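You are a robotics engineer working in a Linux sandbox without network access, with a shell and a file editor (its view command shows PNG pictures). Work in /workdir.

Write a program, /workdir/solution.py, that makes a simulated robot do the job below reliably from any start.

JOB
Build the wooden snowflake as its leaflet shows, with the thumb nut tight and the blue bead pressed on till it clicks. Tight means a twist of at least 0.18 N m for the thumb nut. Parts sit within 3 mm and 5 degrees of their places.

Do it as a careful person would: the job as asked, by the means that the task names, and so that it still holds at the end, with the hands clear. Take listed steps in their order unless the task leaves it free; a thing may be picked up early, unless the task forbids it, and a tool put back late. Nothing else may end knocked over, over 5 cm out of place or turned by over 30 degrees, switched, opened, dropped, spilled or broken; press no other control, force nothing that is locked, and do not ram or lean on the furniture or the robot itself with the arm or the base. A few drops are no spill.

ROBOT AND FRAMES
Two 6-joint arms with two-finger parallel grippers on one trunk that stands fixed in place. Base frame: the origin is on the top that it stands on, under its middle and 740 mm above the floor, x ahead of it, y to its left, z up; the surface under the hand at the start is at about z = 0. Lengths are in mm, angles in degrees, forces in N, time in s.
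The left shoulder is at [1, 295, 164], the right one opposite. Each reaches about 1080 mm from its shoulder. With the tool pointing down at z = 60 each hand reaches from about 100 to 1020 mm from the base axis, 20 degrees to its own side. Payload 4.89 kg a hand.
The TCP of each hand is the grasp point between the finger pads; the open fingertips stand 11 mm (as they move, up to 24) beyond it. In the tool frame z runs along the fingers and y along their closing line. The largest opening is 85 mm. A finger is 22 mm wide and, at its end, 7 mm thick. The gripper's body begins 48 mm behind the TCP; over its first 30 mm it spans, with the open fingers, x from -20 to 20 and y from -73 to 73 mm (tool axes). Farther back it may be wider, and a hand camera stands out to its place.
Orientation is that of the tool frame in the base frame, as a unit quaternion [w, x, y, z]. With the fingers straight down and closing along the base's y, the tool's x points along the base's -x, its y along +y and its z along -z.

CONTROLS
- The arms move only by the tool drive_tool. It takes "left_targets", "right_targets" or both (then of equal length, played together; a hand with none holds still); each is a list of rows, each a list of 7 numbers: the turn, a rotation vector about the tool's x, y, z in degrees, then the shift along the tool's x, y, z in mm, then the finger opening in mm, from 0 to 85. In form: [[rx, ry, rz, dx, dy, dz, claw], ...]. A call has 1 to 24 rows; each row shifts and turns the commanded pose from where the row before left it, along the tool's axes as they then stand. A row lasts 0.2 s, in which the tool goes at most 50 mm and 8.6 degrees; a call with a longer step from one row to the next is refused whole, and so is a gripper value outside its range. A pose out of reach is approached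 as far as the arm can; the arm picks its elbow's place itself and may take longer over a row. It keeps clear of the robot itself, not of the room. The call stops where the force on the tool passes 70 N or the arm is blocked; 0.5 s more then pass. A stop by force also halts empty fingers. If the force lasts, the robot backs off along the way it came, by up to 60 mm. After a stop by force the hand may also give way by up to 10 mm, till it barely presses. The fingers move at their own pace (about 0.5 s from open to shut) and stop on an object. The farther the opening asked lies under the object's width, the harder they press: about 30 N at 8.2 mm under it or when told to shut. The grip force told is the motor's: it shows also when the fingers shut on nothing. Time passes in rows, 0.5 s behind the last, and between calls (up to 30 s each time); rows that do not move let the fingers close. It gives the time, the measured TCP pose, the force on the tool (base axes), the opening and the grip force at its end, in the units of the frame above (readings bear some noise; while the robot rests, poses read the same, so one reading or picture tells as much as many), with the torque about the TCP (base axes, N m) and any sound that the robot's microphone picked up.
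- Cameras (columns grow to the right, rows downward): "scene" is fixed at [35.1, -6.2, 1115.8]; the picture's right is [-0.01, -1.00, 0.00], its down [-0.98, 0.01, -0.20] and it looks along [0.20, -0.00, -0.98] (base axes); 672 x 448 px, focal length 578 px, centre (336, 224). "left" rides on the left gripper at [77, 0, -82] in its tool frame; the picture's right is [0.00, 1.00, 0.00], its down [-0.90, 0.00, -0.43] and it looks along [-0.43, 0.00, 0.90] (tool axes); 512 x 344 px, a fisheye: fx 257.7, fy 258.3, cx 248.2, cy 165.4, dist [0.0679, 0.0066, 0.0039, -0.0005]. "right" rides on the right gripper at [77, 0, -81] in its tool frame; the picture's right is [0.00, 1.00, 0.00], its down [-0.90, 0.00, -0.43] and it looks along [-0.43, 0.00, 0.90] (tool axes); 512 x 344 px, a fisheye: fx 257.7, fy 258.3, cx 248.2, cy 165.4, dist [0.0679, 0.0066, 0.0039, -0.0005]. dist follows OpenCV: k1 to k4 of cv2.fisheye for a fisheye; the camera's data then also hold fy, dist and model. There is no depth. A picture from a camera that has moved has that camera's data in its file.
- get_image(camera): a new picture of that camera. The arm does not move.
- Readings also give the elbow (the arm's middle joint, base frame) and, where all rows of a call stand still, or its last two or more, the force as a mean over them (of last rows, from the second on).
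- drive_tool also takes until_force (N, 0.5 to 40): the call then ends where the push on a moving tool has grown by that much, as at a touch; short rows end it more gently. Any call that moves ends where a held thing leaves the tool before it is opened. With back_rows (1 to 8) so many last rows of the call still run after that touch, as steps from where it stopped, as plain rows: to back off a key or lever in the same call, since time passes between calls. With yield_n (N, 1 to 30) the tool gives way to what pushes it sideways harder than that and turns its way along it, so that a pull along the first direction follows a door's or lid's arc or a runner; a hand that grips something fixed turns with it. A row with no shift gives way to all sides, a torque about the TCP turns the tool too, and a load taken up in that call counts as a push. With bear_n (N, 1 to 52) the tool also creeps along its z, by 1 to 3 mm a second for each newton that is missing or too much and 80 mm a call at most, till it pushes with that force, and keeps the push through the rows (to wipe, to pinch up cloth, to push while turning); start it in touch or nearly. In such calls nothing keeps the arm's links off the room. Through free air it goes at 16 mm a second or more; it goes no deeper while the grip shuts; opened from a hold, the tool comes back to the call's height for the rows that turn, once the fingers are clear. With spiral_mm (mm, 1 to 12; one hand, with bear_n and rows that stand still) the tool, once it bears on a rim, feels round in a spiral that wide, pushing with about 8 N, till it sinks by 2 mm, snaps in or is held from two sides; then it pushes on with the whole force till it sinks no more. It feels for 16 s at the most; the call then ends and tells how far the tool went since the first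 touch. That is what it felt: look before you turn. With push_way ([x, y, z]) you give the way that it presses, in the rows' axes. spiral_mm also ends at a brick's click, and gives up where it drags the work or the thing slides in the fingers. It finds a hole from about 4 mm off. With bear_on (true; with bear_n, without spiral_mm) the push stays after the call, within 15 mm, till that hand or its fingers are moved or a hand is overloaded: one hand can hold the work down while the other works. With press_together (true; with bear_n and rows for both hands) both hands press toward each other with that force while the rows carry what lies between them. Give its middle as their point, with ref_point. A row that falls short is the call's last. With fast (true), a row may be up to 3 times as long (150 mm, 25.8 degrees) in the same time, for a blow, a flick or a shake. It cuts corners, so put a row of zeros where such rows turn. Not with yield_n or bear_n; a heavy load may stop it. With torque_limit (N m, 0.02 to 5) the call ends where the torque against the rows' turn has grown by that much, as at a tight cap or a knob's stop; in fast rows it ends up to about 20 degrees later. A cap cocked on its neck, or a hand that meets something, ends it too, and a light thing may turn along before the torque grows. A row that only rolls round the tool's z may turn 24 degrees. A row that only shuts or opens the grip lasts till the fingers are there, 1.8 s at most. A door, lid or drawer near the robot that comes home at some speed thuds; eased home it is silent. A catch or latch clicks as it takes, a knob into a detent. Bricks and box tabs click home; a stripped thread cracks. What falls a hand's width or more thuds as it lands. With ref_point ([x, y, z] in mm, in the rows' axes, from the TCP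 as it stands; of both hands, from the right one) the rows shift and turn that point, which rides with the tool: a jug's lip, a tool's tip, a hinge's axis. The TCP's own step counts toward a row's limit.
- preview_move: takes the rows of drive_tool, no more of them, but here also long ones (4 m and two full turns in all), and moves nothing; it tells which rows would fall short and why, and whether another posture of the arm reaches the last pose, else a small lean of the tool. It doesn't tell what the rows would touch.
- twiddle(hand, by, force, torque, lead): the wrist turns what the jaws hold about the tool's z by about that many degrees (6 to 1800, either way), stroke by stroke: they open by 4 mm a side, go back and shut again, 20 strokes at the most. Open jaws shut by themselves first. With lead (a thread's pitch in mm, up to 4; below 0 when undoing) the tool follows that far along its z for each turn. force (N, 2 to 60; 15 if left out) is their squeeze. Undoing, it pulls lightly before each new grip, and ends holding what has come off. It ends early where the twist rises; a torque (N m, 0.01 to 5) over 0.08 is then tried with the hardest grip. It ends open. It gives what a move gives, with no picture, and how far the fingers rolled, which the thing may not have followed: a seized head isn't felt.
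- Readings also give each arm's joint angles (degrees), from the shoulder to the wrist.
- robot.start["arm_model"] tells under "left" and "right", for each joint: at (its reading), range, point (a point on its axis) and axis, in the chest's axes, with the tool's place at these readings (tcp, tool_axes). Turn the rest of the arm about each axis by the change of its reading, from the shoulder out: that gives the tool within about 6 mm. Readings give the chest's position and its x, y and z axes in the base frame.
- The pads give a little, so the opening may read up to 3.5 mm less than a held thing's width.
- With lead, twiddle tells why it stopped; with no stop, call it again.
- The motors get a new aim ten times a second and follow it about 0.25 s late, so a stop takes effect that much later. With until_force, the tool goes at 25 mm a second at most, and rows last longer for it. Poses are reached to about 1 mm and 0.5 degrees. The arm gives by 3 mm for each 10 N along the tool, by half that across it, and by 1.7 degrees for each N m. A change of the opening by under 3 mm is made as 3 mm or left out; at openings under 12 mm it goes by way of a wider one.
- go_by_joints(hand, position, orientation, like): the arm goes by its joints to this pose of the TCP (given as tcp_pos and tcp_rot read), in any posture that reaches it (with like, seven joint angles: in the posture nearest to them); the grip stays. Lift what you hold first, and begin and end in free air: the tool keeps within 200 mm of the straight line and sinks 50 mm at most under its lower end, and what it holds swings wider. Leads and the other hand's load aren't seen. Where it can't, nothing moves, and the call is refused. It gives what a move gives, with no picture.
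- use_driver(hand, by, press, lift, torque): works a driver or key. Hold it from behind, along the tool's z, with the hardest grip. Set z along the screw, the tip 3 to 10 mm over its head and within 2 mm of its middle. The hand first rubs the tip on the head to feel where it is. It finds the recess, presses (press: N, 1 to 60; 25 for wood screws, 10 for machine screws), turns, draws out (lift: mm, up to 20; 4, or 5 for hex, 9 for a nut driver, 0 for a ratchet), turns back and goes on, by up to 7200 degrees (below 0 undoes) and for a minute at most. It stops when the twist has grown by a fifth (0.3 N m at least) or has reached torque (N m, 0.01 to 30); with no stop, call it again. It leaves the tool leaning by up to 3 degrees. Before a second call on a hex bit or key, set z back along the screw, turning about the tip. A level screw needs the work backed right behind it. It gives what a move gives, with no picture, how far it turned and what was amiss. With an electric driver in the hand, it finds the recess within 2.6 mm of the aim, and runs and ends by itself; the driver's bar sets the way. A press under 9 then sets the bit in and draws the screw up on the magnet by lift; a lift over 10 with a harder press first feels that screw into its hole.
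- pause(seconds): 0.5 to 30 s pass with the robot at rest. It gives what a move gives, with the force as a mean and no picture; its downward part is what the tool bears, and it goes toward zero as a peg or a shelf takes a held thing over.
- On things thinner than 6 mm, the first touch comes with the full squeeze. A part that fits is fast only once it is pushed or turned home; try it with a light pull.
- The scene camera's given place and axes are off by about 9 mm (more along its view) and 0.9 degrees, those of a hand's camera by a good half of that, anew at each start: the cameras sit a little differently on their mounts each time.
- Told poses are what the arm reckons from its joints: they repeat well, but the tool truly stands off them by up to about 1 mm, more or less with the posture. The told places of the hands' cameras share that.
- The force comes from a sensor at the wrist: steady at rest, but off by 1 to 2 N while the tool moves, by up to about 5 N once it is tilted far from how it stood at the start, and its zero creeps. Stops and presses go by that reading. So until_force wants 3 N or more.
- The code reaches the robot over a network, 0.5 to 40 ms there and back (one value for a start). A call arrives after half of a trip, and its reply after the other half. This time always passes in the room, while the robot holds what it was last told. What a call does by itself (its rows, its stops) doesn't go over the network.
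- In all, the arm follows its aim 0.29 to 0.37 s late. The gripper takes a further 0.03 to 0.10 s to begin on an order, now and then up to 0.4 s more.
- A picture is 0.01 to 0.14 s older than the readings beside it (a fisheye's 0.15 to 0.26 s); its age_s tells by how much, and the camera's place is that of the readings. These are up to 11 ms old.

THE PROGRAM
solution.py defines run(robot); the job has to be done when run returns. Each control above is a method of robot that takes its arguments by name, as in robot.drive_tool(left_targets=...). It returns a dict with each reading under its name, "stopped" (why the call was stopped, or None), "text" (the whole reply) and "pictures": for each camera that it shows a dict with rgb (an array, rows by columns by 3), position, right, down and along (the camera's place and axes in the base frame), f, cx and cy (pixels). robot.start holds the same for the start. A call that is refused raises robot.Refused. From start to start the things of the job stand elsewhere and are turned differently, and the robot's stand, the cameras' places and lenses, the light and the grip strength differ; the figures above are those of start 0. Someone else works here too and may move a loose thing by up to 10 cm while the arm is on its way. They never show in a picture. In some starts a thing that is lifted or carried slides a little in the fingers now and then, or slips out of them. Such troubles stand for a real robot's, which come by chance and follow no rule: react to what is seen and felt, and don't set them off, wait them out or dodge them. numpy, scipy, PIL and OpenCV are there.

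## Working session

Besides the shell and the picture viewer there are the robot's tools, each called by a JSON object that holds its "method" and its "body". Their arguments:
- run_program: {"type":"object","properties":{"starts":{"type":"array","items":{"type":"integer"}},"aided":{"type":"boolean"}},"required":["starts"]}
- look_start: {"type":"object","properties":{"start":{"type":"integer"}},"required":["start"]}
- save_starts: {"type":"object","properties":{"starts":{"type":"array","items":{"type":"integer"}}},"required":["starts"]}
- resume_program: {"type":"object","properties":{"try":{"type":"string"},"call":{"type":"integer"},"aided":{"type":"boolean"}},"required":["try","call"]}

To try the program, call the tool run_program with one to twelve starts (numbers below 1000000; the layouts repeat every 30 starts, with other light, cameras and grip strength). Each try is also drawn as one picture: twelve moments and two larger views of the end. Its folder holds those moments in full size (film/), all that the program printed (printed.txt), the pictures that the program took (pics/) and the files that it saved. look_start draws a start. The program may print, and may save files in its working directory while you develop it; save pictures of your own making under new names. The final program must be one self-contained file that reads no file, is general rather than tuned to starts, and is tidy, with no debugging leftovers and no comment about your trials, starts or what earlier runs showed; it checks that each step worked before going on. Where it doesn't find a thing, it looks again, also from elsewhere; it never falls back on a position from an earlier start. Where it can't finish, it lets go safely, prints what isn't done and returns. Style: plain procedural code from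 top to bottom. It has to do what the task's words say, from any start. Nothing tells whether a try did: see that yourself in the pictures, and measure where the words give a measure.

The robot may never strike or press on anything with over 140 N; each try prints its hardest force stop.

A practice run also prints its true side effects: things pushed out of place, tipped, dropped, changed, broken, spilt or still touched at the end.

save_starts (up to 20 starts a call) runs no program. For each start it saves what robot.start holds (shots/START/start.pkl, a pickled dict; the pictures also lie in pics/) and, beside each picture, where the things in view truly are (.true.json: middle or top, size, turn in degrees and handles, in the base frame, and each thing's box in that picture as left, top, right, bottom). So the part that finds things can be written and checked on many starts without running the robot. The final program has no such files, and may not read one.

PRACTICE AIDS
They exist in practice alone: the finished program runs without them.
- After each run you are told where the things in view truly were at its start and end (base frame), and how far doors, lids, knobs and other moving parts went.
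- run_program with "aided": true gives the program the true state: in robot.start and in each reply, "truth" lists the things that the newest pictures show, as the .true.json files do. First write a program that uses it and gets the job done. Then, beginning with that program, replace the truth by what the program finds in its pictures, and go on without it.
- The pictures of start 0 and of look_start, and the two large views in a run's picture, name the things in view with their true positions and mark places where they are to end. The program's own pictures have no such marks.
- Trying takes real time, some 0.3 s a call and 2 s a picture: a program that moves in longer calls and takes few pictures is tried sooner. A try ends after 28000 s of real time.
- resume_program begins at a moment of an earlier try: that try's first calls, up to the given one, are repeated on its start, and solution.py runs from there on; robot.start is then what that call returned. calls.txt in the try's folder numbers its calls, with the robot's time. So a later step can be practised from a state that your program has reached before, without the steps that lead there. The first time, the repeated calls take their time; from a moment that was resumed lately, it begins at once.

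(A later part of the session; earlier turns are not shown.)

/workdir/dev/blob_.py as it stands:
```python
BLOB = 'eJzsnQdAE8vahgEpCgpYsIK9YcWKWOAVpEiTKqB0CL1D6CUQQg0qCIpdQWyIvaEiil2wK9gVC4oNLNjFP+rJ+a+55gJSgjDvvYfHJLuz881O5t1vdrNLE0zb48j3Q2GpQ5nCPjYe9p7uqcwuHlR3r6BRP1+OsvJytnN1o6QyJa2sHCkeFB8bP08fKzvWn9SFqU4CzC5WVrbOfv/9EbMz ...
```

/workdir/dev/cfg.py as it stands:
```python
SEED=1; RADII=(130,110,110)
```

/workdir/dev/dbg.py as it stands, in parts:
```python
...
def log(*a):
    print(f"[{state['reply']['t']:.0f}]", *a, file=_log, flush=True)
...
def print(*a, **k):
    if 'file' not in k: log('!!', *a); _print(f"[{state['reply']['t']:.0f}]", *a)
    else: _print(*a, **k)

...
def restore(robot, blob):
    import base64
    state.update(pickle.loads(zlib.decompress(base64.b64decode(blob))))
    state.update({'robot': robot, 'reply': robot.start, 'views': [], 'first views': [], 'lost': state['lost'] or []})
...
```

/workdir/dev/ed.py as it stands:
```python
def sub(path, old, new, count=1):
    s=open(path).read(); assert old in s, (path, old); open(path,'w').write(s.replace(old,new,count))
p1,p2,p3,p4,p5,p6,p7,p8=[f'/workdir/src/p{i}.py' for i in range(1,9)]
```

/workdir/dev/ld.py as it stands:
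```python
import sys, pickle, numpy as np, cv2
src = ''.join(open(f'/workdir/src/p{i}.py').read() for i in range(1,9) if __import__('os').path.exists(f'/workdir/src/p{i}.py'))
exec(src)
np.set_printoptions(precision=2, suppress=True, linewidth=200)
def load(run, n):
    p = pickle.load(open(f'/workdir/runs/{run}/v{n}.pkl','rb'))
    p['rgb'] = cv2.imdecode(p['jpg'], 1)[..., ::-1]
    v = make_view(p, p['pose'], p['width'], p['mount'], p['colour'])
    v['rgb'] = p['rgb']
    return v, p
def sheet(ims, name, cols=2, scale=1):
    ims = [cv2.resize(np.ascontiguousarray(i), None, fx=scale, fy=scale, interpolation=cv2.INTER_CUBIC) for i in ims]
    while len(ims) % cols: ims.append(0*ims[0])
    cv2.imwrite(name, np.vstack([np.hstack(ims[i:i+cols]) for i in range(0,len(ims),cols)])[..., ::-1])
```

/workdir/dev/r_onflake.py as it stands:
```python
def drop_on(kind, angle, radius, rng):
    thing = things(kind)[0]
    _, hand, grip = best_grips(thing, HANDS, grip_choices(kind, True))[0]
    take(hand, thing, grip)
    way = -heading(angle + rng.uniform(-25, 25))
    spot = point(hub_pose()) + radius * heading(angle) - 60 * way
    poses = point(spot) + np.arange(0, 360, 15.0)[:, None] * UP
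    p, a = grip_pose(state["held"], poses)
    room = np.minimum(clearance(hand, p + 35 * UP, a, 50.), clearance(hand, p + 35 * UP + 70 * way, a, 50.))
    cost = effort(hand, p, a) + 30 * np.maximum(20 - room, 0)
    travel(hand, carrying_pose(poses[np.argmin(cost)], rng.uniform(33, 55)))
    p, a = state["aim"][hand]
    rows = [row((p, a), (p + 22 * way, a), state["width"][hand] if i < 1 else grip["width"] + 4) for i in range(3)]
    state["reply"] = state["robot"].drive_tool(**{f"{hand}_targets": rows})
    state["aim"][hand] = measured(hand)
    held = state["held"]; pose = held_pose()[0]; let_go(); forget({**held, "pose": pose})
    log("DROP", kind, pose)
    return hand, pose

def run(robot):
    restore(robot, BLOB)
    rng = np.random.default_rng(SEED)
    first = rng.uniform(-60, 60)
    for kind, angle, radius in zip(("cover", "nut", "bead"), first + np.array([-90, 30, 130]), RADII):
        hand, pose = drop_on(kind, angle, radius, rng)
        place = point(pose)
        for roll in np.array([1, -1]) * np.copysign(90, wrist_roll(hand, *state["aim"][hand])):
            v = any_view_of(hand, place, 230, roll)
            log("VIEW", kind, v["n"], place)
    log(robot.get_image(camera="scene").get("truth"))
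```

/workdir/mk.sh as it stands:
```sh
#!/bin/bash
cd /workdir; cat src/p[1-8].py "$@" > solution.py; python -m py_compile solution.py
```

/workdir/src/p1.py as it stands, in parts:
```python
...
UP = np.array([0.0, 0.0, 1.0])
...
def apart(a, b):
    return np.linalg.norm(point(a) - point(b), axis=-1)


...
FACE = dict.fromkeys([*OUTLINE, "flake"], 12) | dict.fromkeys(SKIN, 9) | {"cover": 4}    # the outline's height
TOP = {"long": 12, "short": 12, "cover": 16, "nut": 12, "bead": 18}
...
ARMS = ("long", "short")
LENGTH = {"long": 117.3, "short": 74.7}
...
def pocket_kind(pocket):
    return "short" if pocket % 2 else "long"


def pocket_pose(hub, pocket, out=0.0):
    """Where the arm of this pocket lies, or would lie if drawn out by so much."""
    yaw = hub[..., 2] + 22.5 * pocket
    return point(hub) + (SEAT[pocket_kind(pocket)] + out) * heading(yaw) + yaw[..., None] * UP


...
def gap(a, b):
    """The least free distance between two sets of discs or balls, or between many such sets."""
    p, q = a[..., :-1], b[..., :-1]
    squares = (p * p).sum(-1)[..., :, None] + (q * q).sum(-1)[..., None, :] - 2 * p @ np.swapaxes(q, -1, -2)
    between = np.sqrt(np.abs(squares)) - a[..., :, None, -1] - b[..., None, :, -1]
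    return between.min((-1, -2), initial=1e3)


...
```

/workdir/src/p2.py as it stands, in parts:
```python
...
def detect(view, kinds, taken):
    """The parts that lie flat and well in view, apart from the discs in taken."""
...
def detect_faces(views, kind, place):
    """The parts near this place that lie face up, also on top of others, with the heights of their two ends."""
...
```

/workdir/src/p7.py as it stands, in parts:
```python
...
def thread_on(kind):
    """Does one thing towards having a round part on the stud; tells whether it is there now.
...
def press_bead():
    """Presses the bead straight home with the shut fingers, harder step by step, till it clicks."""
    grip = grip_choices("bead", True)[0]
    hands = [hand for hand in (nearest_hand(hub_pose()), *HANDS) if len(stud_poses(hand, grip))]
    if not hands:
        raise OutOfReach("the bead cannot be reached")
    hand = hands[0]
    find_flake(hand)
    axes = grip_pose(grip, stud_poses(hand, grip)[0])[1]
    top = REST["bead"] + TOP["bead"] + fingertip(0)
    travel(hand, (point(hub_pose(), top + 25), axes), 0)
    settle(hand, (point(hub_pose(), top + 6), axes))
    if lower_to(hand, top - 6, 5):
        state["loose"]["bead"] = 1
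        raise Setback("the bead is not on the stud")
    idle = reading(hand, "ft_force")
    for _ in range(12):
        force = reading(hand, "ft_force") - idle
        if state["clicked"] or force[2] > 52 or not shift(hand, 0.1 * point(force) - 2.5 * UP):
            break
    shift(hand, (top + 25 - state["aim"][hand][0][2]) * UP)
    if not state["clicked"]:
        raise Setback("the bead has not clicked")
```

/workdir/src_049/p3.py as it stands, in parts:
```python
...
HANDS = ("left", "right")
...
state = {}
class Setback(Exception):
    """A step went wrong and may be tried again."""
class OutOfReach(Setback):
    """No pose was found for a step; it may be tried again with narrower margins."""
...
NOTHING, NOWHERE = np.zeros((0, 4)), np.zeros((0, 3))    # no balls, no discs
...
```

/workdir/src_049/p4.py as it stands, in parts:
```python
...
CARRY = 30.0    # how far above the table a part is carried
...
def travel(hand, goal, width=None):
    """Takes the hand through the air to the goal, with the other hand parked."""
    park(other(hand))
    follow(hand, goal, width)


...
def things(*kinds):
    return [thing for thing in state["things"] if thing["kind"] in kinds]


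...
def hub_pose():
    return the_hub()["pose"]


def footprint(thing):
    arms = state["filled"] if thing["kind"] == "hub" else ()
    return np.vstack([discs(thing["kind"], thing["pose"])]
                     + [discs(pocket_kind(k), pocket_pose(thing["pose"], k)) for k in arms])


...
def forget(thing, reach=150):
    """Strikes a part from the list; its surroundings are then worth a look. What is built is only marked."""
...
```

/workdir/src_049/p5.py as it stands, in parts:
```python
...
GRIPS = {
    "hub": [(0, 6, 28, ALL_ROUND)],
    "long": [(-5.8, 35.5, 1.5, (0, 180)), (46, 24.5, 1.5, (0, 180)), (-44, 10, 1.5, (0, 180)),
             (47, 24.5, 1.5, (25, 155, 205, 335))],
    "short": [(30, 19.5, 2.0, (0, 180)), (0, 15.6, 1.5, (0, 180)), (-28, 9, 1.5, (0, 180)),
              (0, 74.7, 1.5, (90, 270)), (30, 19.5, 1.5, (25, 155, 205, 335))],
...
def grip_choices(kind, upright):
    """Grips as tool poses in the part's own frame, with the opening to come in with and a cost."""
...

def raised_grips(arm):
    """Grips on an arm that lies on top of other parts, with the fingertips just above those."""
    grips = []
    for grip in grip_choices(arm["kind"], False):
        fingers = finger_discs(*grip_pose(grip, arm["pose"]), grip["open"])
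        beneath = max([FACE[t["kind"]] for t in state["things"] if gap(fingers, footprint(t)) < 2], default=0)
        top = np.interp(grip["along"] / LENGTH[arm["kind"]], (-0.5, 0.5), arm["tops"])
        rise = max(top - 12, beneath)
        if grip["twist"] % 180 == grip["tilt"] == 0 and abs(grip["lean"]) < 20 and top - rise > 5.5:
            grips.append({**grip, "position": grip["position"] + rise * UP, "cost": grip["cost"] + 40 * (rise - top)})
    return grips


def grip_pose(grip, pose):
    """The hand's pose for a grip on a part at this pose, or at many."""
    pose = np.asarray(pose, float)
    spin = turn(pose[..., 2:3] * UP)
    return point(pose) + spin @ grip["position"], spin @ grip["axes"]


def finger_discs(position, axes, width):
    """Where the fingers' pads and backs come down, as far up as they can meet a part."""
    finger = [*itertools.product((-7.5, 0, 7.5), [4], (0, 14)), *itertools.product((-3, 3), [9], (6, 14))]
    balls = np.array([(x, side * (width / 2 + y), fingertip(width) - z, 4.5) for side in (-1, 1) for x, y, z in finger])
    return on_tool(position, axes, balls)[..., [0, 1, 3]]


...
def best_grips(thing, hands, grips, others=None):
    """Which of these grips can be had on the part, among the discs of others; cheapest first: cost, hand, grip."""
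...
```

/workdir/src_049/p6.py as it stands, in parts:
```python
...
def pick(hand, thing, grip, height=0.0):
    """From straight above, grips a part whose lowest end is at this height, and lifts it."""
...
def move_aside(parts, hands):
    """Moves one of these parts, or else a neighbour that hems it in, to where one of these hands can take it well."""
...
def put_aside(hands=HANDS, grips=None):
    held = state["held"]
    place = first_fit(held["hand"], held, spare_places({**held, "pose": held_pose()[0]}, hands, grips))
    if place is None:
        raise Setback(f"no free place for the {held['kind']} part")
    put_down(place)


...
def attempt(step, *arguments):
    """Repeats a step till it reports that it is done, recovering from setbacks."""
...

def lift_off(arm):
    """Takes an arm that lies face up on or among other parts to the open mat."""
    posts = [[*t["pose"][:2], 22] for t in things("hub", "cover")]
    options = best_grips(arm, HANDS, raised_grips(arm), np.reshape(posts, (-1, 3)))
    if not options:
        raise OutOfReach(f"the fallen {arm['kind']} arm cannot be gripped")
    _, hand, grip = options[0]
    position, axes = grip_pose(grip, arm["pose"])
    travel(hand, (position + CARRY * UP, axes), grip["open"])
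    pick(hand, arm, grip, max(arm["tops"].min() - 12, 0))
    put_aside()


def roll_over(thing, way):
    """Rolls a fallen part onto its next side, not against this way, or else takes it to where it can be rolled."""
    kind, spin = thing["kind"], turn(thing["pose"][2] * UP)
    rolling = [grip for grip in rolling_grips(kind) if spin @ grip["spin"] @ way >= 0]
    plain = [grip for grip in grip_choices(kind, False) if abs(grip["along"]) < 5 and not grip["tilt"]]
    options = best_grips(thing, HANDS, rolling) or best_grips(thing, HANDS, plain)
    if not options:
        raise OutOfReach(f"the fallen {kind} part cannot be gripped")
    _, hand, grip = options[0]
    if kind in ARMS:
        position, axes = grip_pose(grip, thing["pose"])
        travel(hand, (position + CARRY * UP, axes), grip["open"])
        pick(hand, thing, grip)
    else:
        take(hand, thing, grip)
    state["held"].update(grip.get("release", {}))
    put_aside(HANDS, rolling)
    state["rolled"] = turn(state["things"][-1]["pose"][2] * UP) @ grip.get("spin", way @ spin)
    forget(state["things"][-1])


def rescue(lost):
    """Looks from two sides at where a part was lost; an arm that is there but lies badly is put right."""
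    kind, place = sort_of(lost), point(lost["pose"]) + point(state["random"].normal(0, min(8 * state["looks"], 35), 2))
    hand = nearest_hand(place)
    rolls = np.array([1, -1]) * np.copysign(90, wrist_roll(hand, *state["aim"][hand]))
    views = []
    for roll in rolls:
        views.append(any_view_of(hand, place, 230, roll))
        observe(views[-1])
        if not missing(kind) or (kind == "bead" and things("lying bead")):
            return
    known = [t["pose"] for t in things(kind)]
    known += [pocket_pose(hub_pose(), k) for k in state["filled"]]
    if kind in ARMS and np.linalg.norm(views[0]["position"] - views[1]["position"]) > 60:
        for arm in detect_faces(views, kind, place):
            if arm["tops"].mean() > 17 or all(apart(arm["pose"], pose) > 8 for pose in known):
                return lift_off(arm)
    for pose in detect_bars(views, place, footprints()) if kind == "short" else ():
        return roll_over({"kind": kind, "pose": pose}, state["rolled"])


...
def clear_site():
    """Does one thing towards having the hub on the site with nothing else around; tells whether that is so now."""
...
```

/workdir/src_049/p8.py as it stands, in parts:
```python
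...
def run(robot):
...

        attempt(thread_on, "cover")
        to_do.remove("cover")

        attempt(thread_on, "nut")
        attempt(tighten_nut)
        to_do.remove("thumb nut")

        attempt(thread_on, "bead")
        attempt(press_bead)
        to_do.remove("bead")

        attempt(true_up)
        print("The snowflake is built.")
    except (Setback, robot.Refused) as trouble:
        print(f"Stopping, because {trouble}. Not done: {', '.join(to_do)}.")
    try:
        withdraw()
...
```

```bash
cd /workdir && python - <<'E'
exec(open('/workdir/dev/ed.py').read())
s=open(p5).read()
a=s.index('def raised_grips'); b=s.index('def grip_pose')
s=s[:a]+'''def raised_grips(part):
    """Grips on a part that lies on top of others, with the fingertips just above those and above a cover's disc."""
    kind, grips = part["kind"], []
    floor = GRIPS[kind][0][2]
    for grip in grip_choices(kind, False):
        if grip["tilt"] or abs(grip["lean"]) > 20 or (kind in ARMS and grip["twist"] % 180):
            continue
        fingers = finger_discs(*grip_pose(grip, part["pose"]), grip["open"])
        beneath = max([FACE[t["kind"]] for t in state["things"] if gap(fingers, footprint(t)) < 2], default=0)
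        top = np.interp(grip["along"] / LENGTH.get(kind, 1), (-0.5, 0.5), part["tops"])
        rise = max(top - TOP[kind] + 4 * (kind == "cover"), beneath + 1.5 - floor)
        if top - rise - floor > 4:
            grips.append({**grip, "position": grip["position"] + rise * UP, "cost": grip["cost"] + 40 * (rise - top)})
    return grips


'''+s[b:]
open(p5,'w').write(s)
s=open(p6).read()
a=s.index('def lift_off'); b=s.index('def roll_over')
s=s[:a]+'''def lift_off(part):
    """Takes a part that lies face up on or among others to the open mat."""
    posts = [[*t["pose"][:2], 22] for t in things("hub", "cover")]
    options = best_grips(part, HANDS, raised_grips(part), np.reshape(posts, (-1, 3)))
    if not options:
        raise OutOfReach(f"the fallen {part['kind']} part cannot be gripped")
    _, hand, grip = options[0]
    position, axes = grip_pose(grip, part["pose"])
    travel(hand, (position + CARRY * UP, axes), grip["open"])
    pick(hand, part, grip, max(part["tops"].min() - TOP[part["kind"]], 0))
    put_aside()


'''+s[b:]
open(p6,'w').write(s)
sub(p6,'''where a part was lost; an arm that is there but lies badly is put right.''','''where a part was lost; if it is there but lies badly, it is put right.''')
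sub(p6,'''    known = [t["pose"] for t in things(kind)]
    known += [pocket_pose(hub_pose(), k) for k in state["filled"]]
    if kind in ARMS and np.linalg.norm(views[0]["position"] - views[1]["position"]) > 60:
        for arm in detect_faces(views, kind, place):
            if arm["tops"].mean() > 17 or all(apart(arm["pose"], pose) > 8 for pose in known):
                return lift_off(arm)
''','''    known = [t["pose"] for t in (things(kind) if kind in ARMS else things("hub", "cover", "nut"))]
    known += [pocket_pose(hub_pose(), k) for k in state["filled"] if pocket_kind(k) == kind]
    if kind != "hub" and np.linalg.norm(views[0]["position"] - views[1]["position"]) > 60:
        for part in detect_faces(views, kind, place):
            if (kind in ARMS and part["tops"].mean() > 17) or all(apart(part["pose"], pose) > 8 for pose in known):
                return lift_off(part)
''')
sub(p7,'''    grip = grip_choices("bead", True)[0]
    hands = [hand for hand in (nearest''','''    if state["loose"]["bead"] and not thread_on("bead"):
        return False
    grip = grip_choices("bead", True)[0]
    hands = [hand for hand in (nearest''')
sub(p7,'''        state["loose"]["bead"] = 1
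''','''        state["loose"]["bead"] = 1
        forget({"kind": "bead", "pose": hub_pose()})
''')
sub(p7,'''        raise Setback("the bead has not clicked")
''','''        raise Setback("the bead has not clicked")
    return True
''')
sub(p7,'''    """Presses the bead straight home with the shut fingers, harder step by step, till it clicks."""''','''    """Does one thing towards having the bead on the stud and clicked home; tells whether that is so now.

    It is pressed straight down with the shut fingers, harder step by step.
    """''')
sub(p8,'''        attempt(thread_on, "bead")
''','')
s=open('dev/r_onflake.py').read()
s=s[:s.index('def run')].replace('- 60 * way','- 25 * way')+'''
def run(robot):
    restore(robot, BLOB)
    rng = np.random.default_rng(SEED)
    def drop(kind, radius):
        if not clear_site(): return False
        if not best_grips(things(kind)[0], HANDS, grip_choices(kind, True)):
            move_aside(things(kind), HANDS); return False
        drop_on(kind, rng.uniform(0, 360), radius, rng)
    for kind, radius in DROPS:
        try:
            if radius is None:
                attempt(thread_on, kind); continue
            attempt(drop, kind, radius); attempt(clear_site); log("BACK", kind, things(kind)[0]["pose"])
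        except Setback as e:
            log("FAILED", e); return
    attempt(true_up)
'''
open('dev/r_onflake.py','w').write(s)
E
echo 'SEED=2; DROPS=[("cover",140),("cover",110),("cover",90),("cover",170),("cover",None),("nut",90),("nut",60),("nut",110),("bead",80),("bead",60),("bead",100)]' > dev/cfg.py; ./mk.sh dev/dbg.py dev/blob_.py dev/cfg.py dev/r_onflake.py
```

```text
(no output)
```

{"method": "resume_program", "body": {"try": "049_start105", "call": 493}}

```text
start 105: the program ran to its end; ended at 1266 s after 318 calls; force stops 0; side effects: none; picture: runs/051_start105/film.png
truly, at the start (base frame, mm): snowflake hub middle [362.0, 53.0, 25.0], turned 4.0 degrees; long snowflake arm middle [109.0, 3.0, 6.0], turned 92.0 degrees; short snowflake arm middle [330.0, -354.0, 6.0], turned 17.0 degrees; long snowflake arm middle [253.0, 148.0, 6.0], turned -91.0 degrees; short snowflake arm middle [230.0, -20.0, 6.0], turned -177.0 degrees; long snowflake arm middle [256.0, 278.0, 6.0], turned -1.0 degrees; short snowflake arm middle [179.0, -142.0, 6.0], turned 166.0 degrees; long snowflake arm middle [283.0, 444.0, 6.0], turned -32.0 degrees; short snowflake arm middle [482.0, -148.0, 6.0], turned -180.0 degrees; long snowflake arm middle [464.0, 178.0, 6.0], turned 179.0 degrees; short snowflake arm middle [401.0, -96.0, 6.0], turned 77.0 degrees; long snowflake arm middle [452.0, 282.0, 6.0], turned 24.0 degrees; short snowflake arm middle [539.0, -422.0, 6.0], turned 166.0 degrees; long snowflake arm middle [437.0, 361.0, 6.0], turned 0.0 degrees; short snowflake arm middle [98.0, -213.0, 6.0], turned 2.0 degrees; long snowflake arm middle [519.0, 448.0, 6.0], turned -148.0 degrees
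truly, at the end (base frame, mm): snowflake hub middle [362.0, 53.0, 25.0], turned 4.0 degrees; long snowflake arm middle [291.0, 114.0, 6.0], turned 139.0 degrees; short snowflake arm middle [439.0, 26.0, 6.0], turned -19.0 degrees; long snowflake arm middle [300.0, -18.0, 6.0], turned -131.0 degrees; short snowflake arm middle [398.0, -20.0, 6.0], turned -64.0 degrees; long snowflake arm middle [356.0, 146.0, 6.0], turned 93.0 degrees; short snowflake arm middle [289.0, 16.0, 6.0], turned -153.0 degrees; long snowflake arm middle [432.0, -9.0, 6.0], turned -41.0 degrees; short snowflake arm middle [284.0, 78.0, 6.0], turned 162.0 degrees; long snowflake arm middle [268.0, 47.0, 6.0], turned -177.0 degrees; short snowflake arm middle [325.0, 126.0, 6.0], turned 117.0 degrees; long snowflake arm middle [424.0, 124.0, 6.0], turned 49.0 degrees; short snowflake arm middle [335.0, -25.0, 6.0], turned -109.0 degrees; long snowflake arm middle [455.0, 58.0, 6.0], turned 3.0 degrees; short snowflake arm middle [436.0, 88.0, 6.0], turned 23.0 degrees; long snowflake arm middle [368.0, -42.0, 6.0], turned -86.0 degrees
[1142] drop: the bead part is not where it was
[1261] clear_site: the fallen lying bead part cannot be gripped
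[1266] clear_site: the fallen lying bead part cannot be gripped
[1266] clear_site: the fallen lying bead part cannot be gripped
[1266] clear_site: the fallen lying bead part cannot be gripped
[1266] clear_site: the fallen lying bead part cannot be gripped
[1266] clear_site: the fallen lying bead part cannot be gripped
[1266] clear_site: the fallen lying bead part cannot be gripped
[1266] clear_site: the fallen lying bead part cannot be gripped
[1266] clear_site: the fallen lying bead part cannot be gripped
[1266] clear_site: the fallen lying bead part cannot be gripped
[1266] clear_site: the fallen lying bead part cannot be gripped
[1266] clear_site: the fallen lying bead part cannot be gripped
```

```bash
cd /workdir && d=$(ls -d runs/05*_start105 | tail -1); echo $d; grep -E 'DROP|BACK|FAILED|FACES|picked|!!|RAD' $d/log.txt | cut -c1-190
```

```text
runs/051_start105
[777] DROP cover [346.61 150.85  -0.22]
[788] FACES [2, 3] [339.55 158.6    0.  ] [(352, 196, 0, 28, 28)]
[796] picked right [351.3  194.75   0.  ] {'along': 0, 'twist': 130, 'lean': 0, 'open': 48} [ 0.    0.   45.69] 34.1
[804] BACK cover [469.65 305.71  33.5 ]
[819] DROP cover [422.1   86.53  60.08]
[828] FACES [5, 6] [420.32  87.86   0.  ] [(460, 112, 0, 28, 28)]
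[838] picked right [458.99 113.43   0.  ] {'along': 0, 'twist': 300, 'lean': 0, 'open': 48} [ 0.    0.   45.83] 31.7
[850] BACK cover [ 325.84  295.57 -132.3 ]
[866] DROP cover [ 366.44  105.51 -120.36]
[876] FACES [8, 9] [357.34 108.94   0.  ] [(404, 140, 0, 28, 28)]
[884] picked right [402.08 139.94   0.  ] {'along': 0, 'twist': 300, 'lean': 0, 'open': 48} [ 0.    0.   45.35] 33.6
[891] BACK cover [475.18 325.45 -27.09]
[910] DROP cover [289.44 -55.03 -30.09]
[920] FACES [11, 12] [287.73 -70.01   0.  ] [(260, -104, 0, 28, 28)]
[928] picked right [ 259.01 -102.48    0.  ] {'along': 0, 'twist': 120, 'lean': 0, 'open': 48} [ 0.    0.   45.45] 34.3
[936] BACK cover [ 421.27 -194.56   15.8 ]
[981] DROP nut [318.61  77.26 -29.89]
[990] FACES [16, 17] [322.82  80.49   0.  ] [(276, 92, 0, 24, 24)]
[998] picked right [274.77  90.06   0.  ] {'along': 0, 'twist': 120, 'lean': 0, 'open': 41.5} [ 0.    0.   38.32] 25.9
[1007] BACK nut [164.96  94.93 -83.54]
[1023] DROP nut [ 333.86   46.27 -134.96]
[1032] FACES [19, 20] [336.65  53.2    0.  ] [(320, 4, 0, 26, 26)]
[1041] picked right [319.42   3.51   0.  ] {'along': 0, 'twist': 110, 'lean': 0, 'open': 41.5} [ 0.    0.   40.64] 25.9
[1049] BACK nut [210.27 -99.85  36.28]
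[1065] DROP nut [299.1   87.81   0.09]
[1074] FACES [22, 23] [308.22  85.12   0.  ] [(272, 128, 0, 24, 24)]
[1082] picked right [272.84 126.94   0.  ] {'along': 0, 'twist': 310, 'lean': 0, 'open': 41.5} [ 0.   0.  38.8] 28.1
[1095] BACK nut [170.61 119.56 -92.02]
[1112] DROP bead [319.59  62.16   0.13]
[1122] FACES [25, 26] [321.56  62.76   0.  ] [(300, 84, 0, 32, 32)]
[1129] picked right [299.44  84.37   0.  ] {'along': 0, 'twist': 300, 'lean': 0, 'open': 32} [ 0.    0.   40.71] 18.0
[1137] BACK bead [376.26 249.72 -28.44]
[1142] !! drop: the bead part is not where it was
[1212] DROP bead [377.48  44.14  29.9 ]
[1221] FACES [34, 35] [364.69  37.68   0.  ] [(420, 20, 0, 34, 34)]
[1230] picked right [418.76  21.2    0.  ] {'along': 0, 'twist': 110, 'lean': 0, 'open': 32} [ 0.    0.   41.38] 17.5
[1237] BACK bead [ 444.84 -125.14   48.78]
[1258] DROP bead [399.25 101.07  90.27]
[1261] !! clear_site: the fallen lying bead part cannot be gripped
[1266] !! clear_site: the fallen lying bead part cannot be gripped
[1266] !! clear_site: the fallen lying bead part cannot be gripped
[1266] !! clear_site: the fallen lying bead part cannot be gripped
[1266] !! clear_site: the fallen lying bead part cannot be gripped
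[1266] !! clear_site: the fallen lying bead part cannot be gripped
[1266] !! clear_site: the fallen lying bead part cannot be gripped
[1266] !! clear_site: the fallen lying bead part cannot be gripped
[1266] !! clear_site: the fallen lying bead part cannot be gripped
[1266] !! clear_site: the fallen lying bead part cannot be gripped
[1266] !! clear_site: the fallen lying bead part cannot be gripped
[1266] !! clear_site: the fallen lying bead part cannot be gripped
[1266] FAILED clear_site does not succeed
```

```bash
cd /workdir && sed -n '/1258. DROP/,$p' runs/051_start105/log.txt | head -5 | cut -c1-150; ls runs/051_start105/*.pkl | sort -V | tail -1; cat > /tmp/t.py <<'E'
exec(open('/workdir/dev/ld.py').read())
import glob
n=max(int(f.split('/v')[-1][:-4]) for f in glob.glob('/workdir/runs/051_start105/v*.pkl'))
v,p=load('051_start105',n)
print(detect(v,['lying bead','bead'],NOWHERE))
sheet([v['rgb']],'/workdir/pics/a.png',1,2)
E
python /tmp/t.py
```

```text
[1258] DROP bead [399.25 101.07  90.27]
[1261] obs 37 right [442.  47. 227.] seen l list hln
[1261] !! clear_site: the fallen lying bead part cannot be gripped
[1266] !! clear_site: the fallen lying bead part cannot be gripped
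[1266] !! clear_site: the fallen lying bead part cannot be gripped
runs/051_start105/v37.pkl
[{'kind': 'lying bead', 'pose': array([458.63, 118.85,  23.19]), 'distance': np.float64(237.73633311311536)}]
```

View /workdir/pics/a.png

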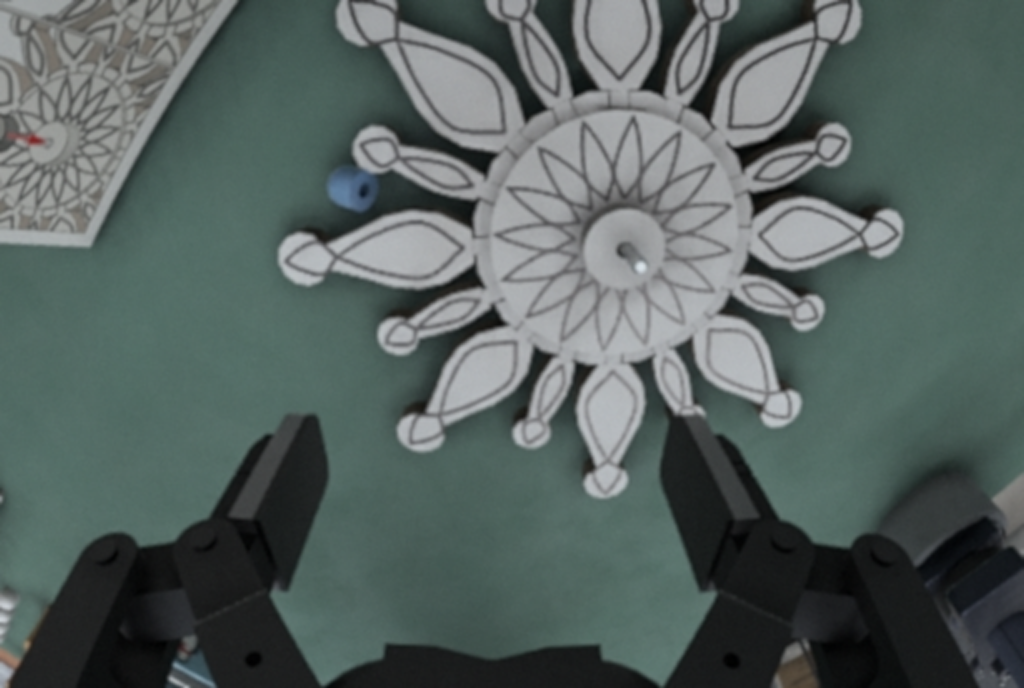

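```bash
cd /workdir && ./mk.sh && awk 'length>120{print FILENAME": "FNR}' solution.py; ./mk.sh dev/dbg.py && python dev/smoke.py && cp -r src src_052
```

```text
undefined set()
unused {'_truth', 'run', 'restore'}
reached first move
```

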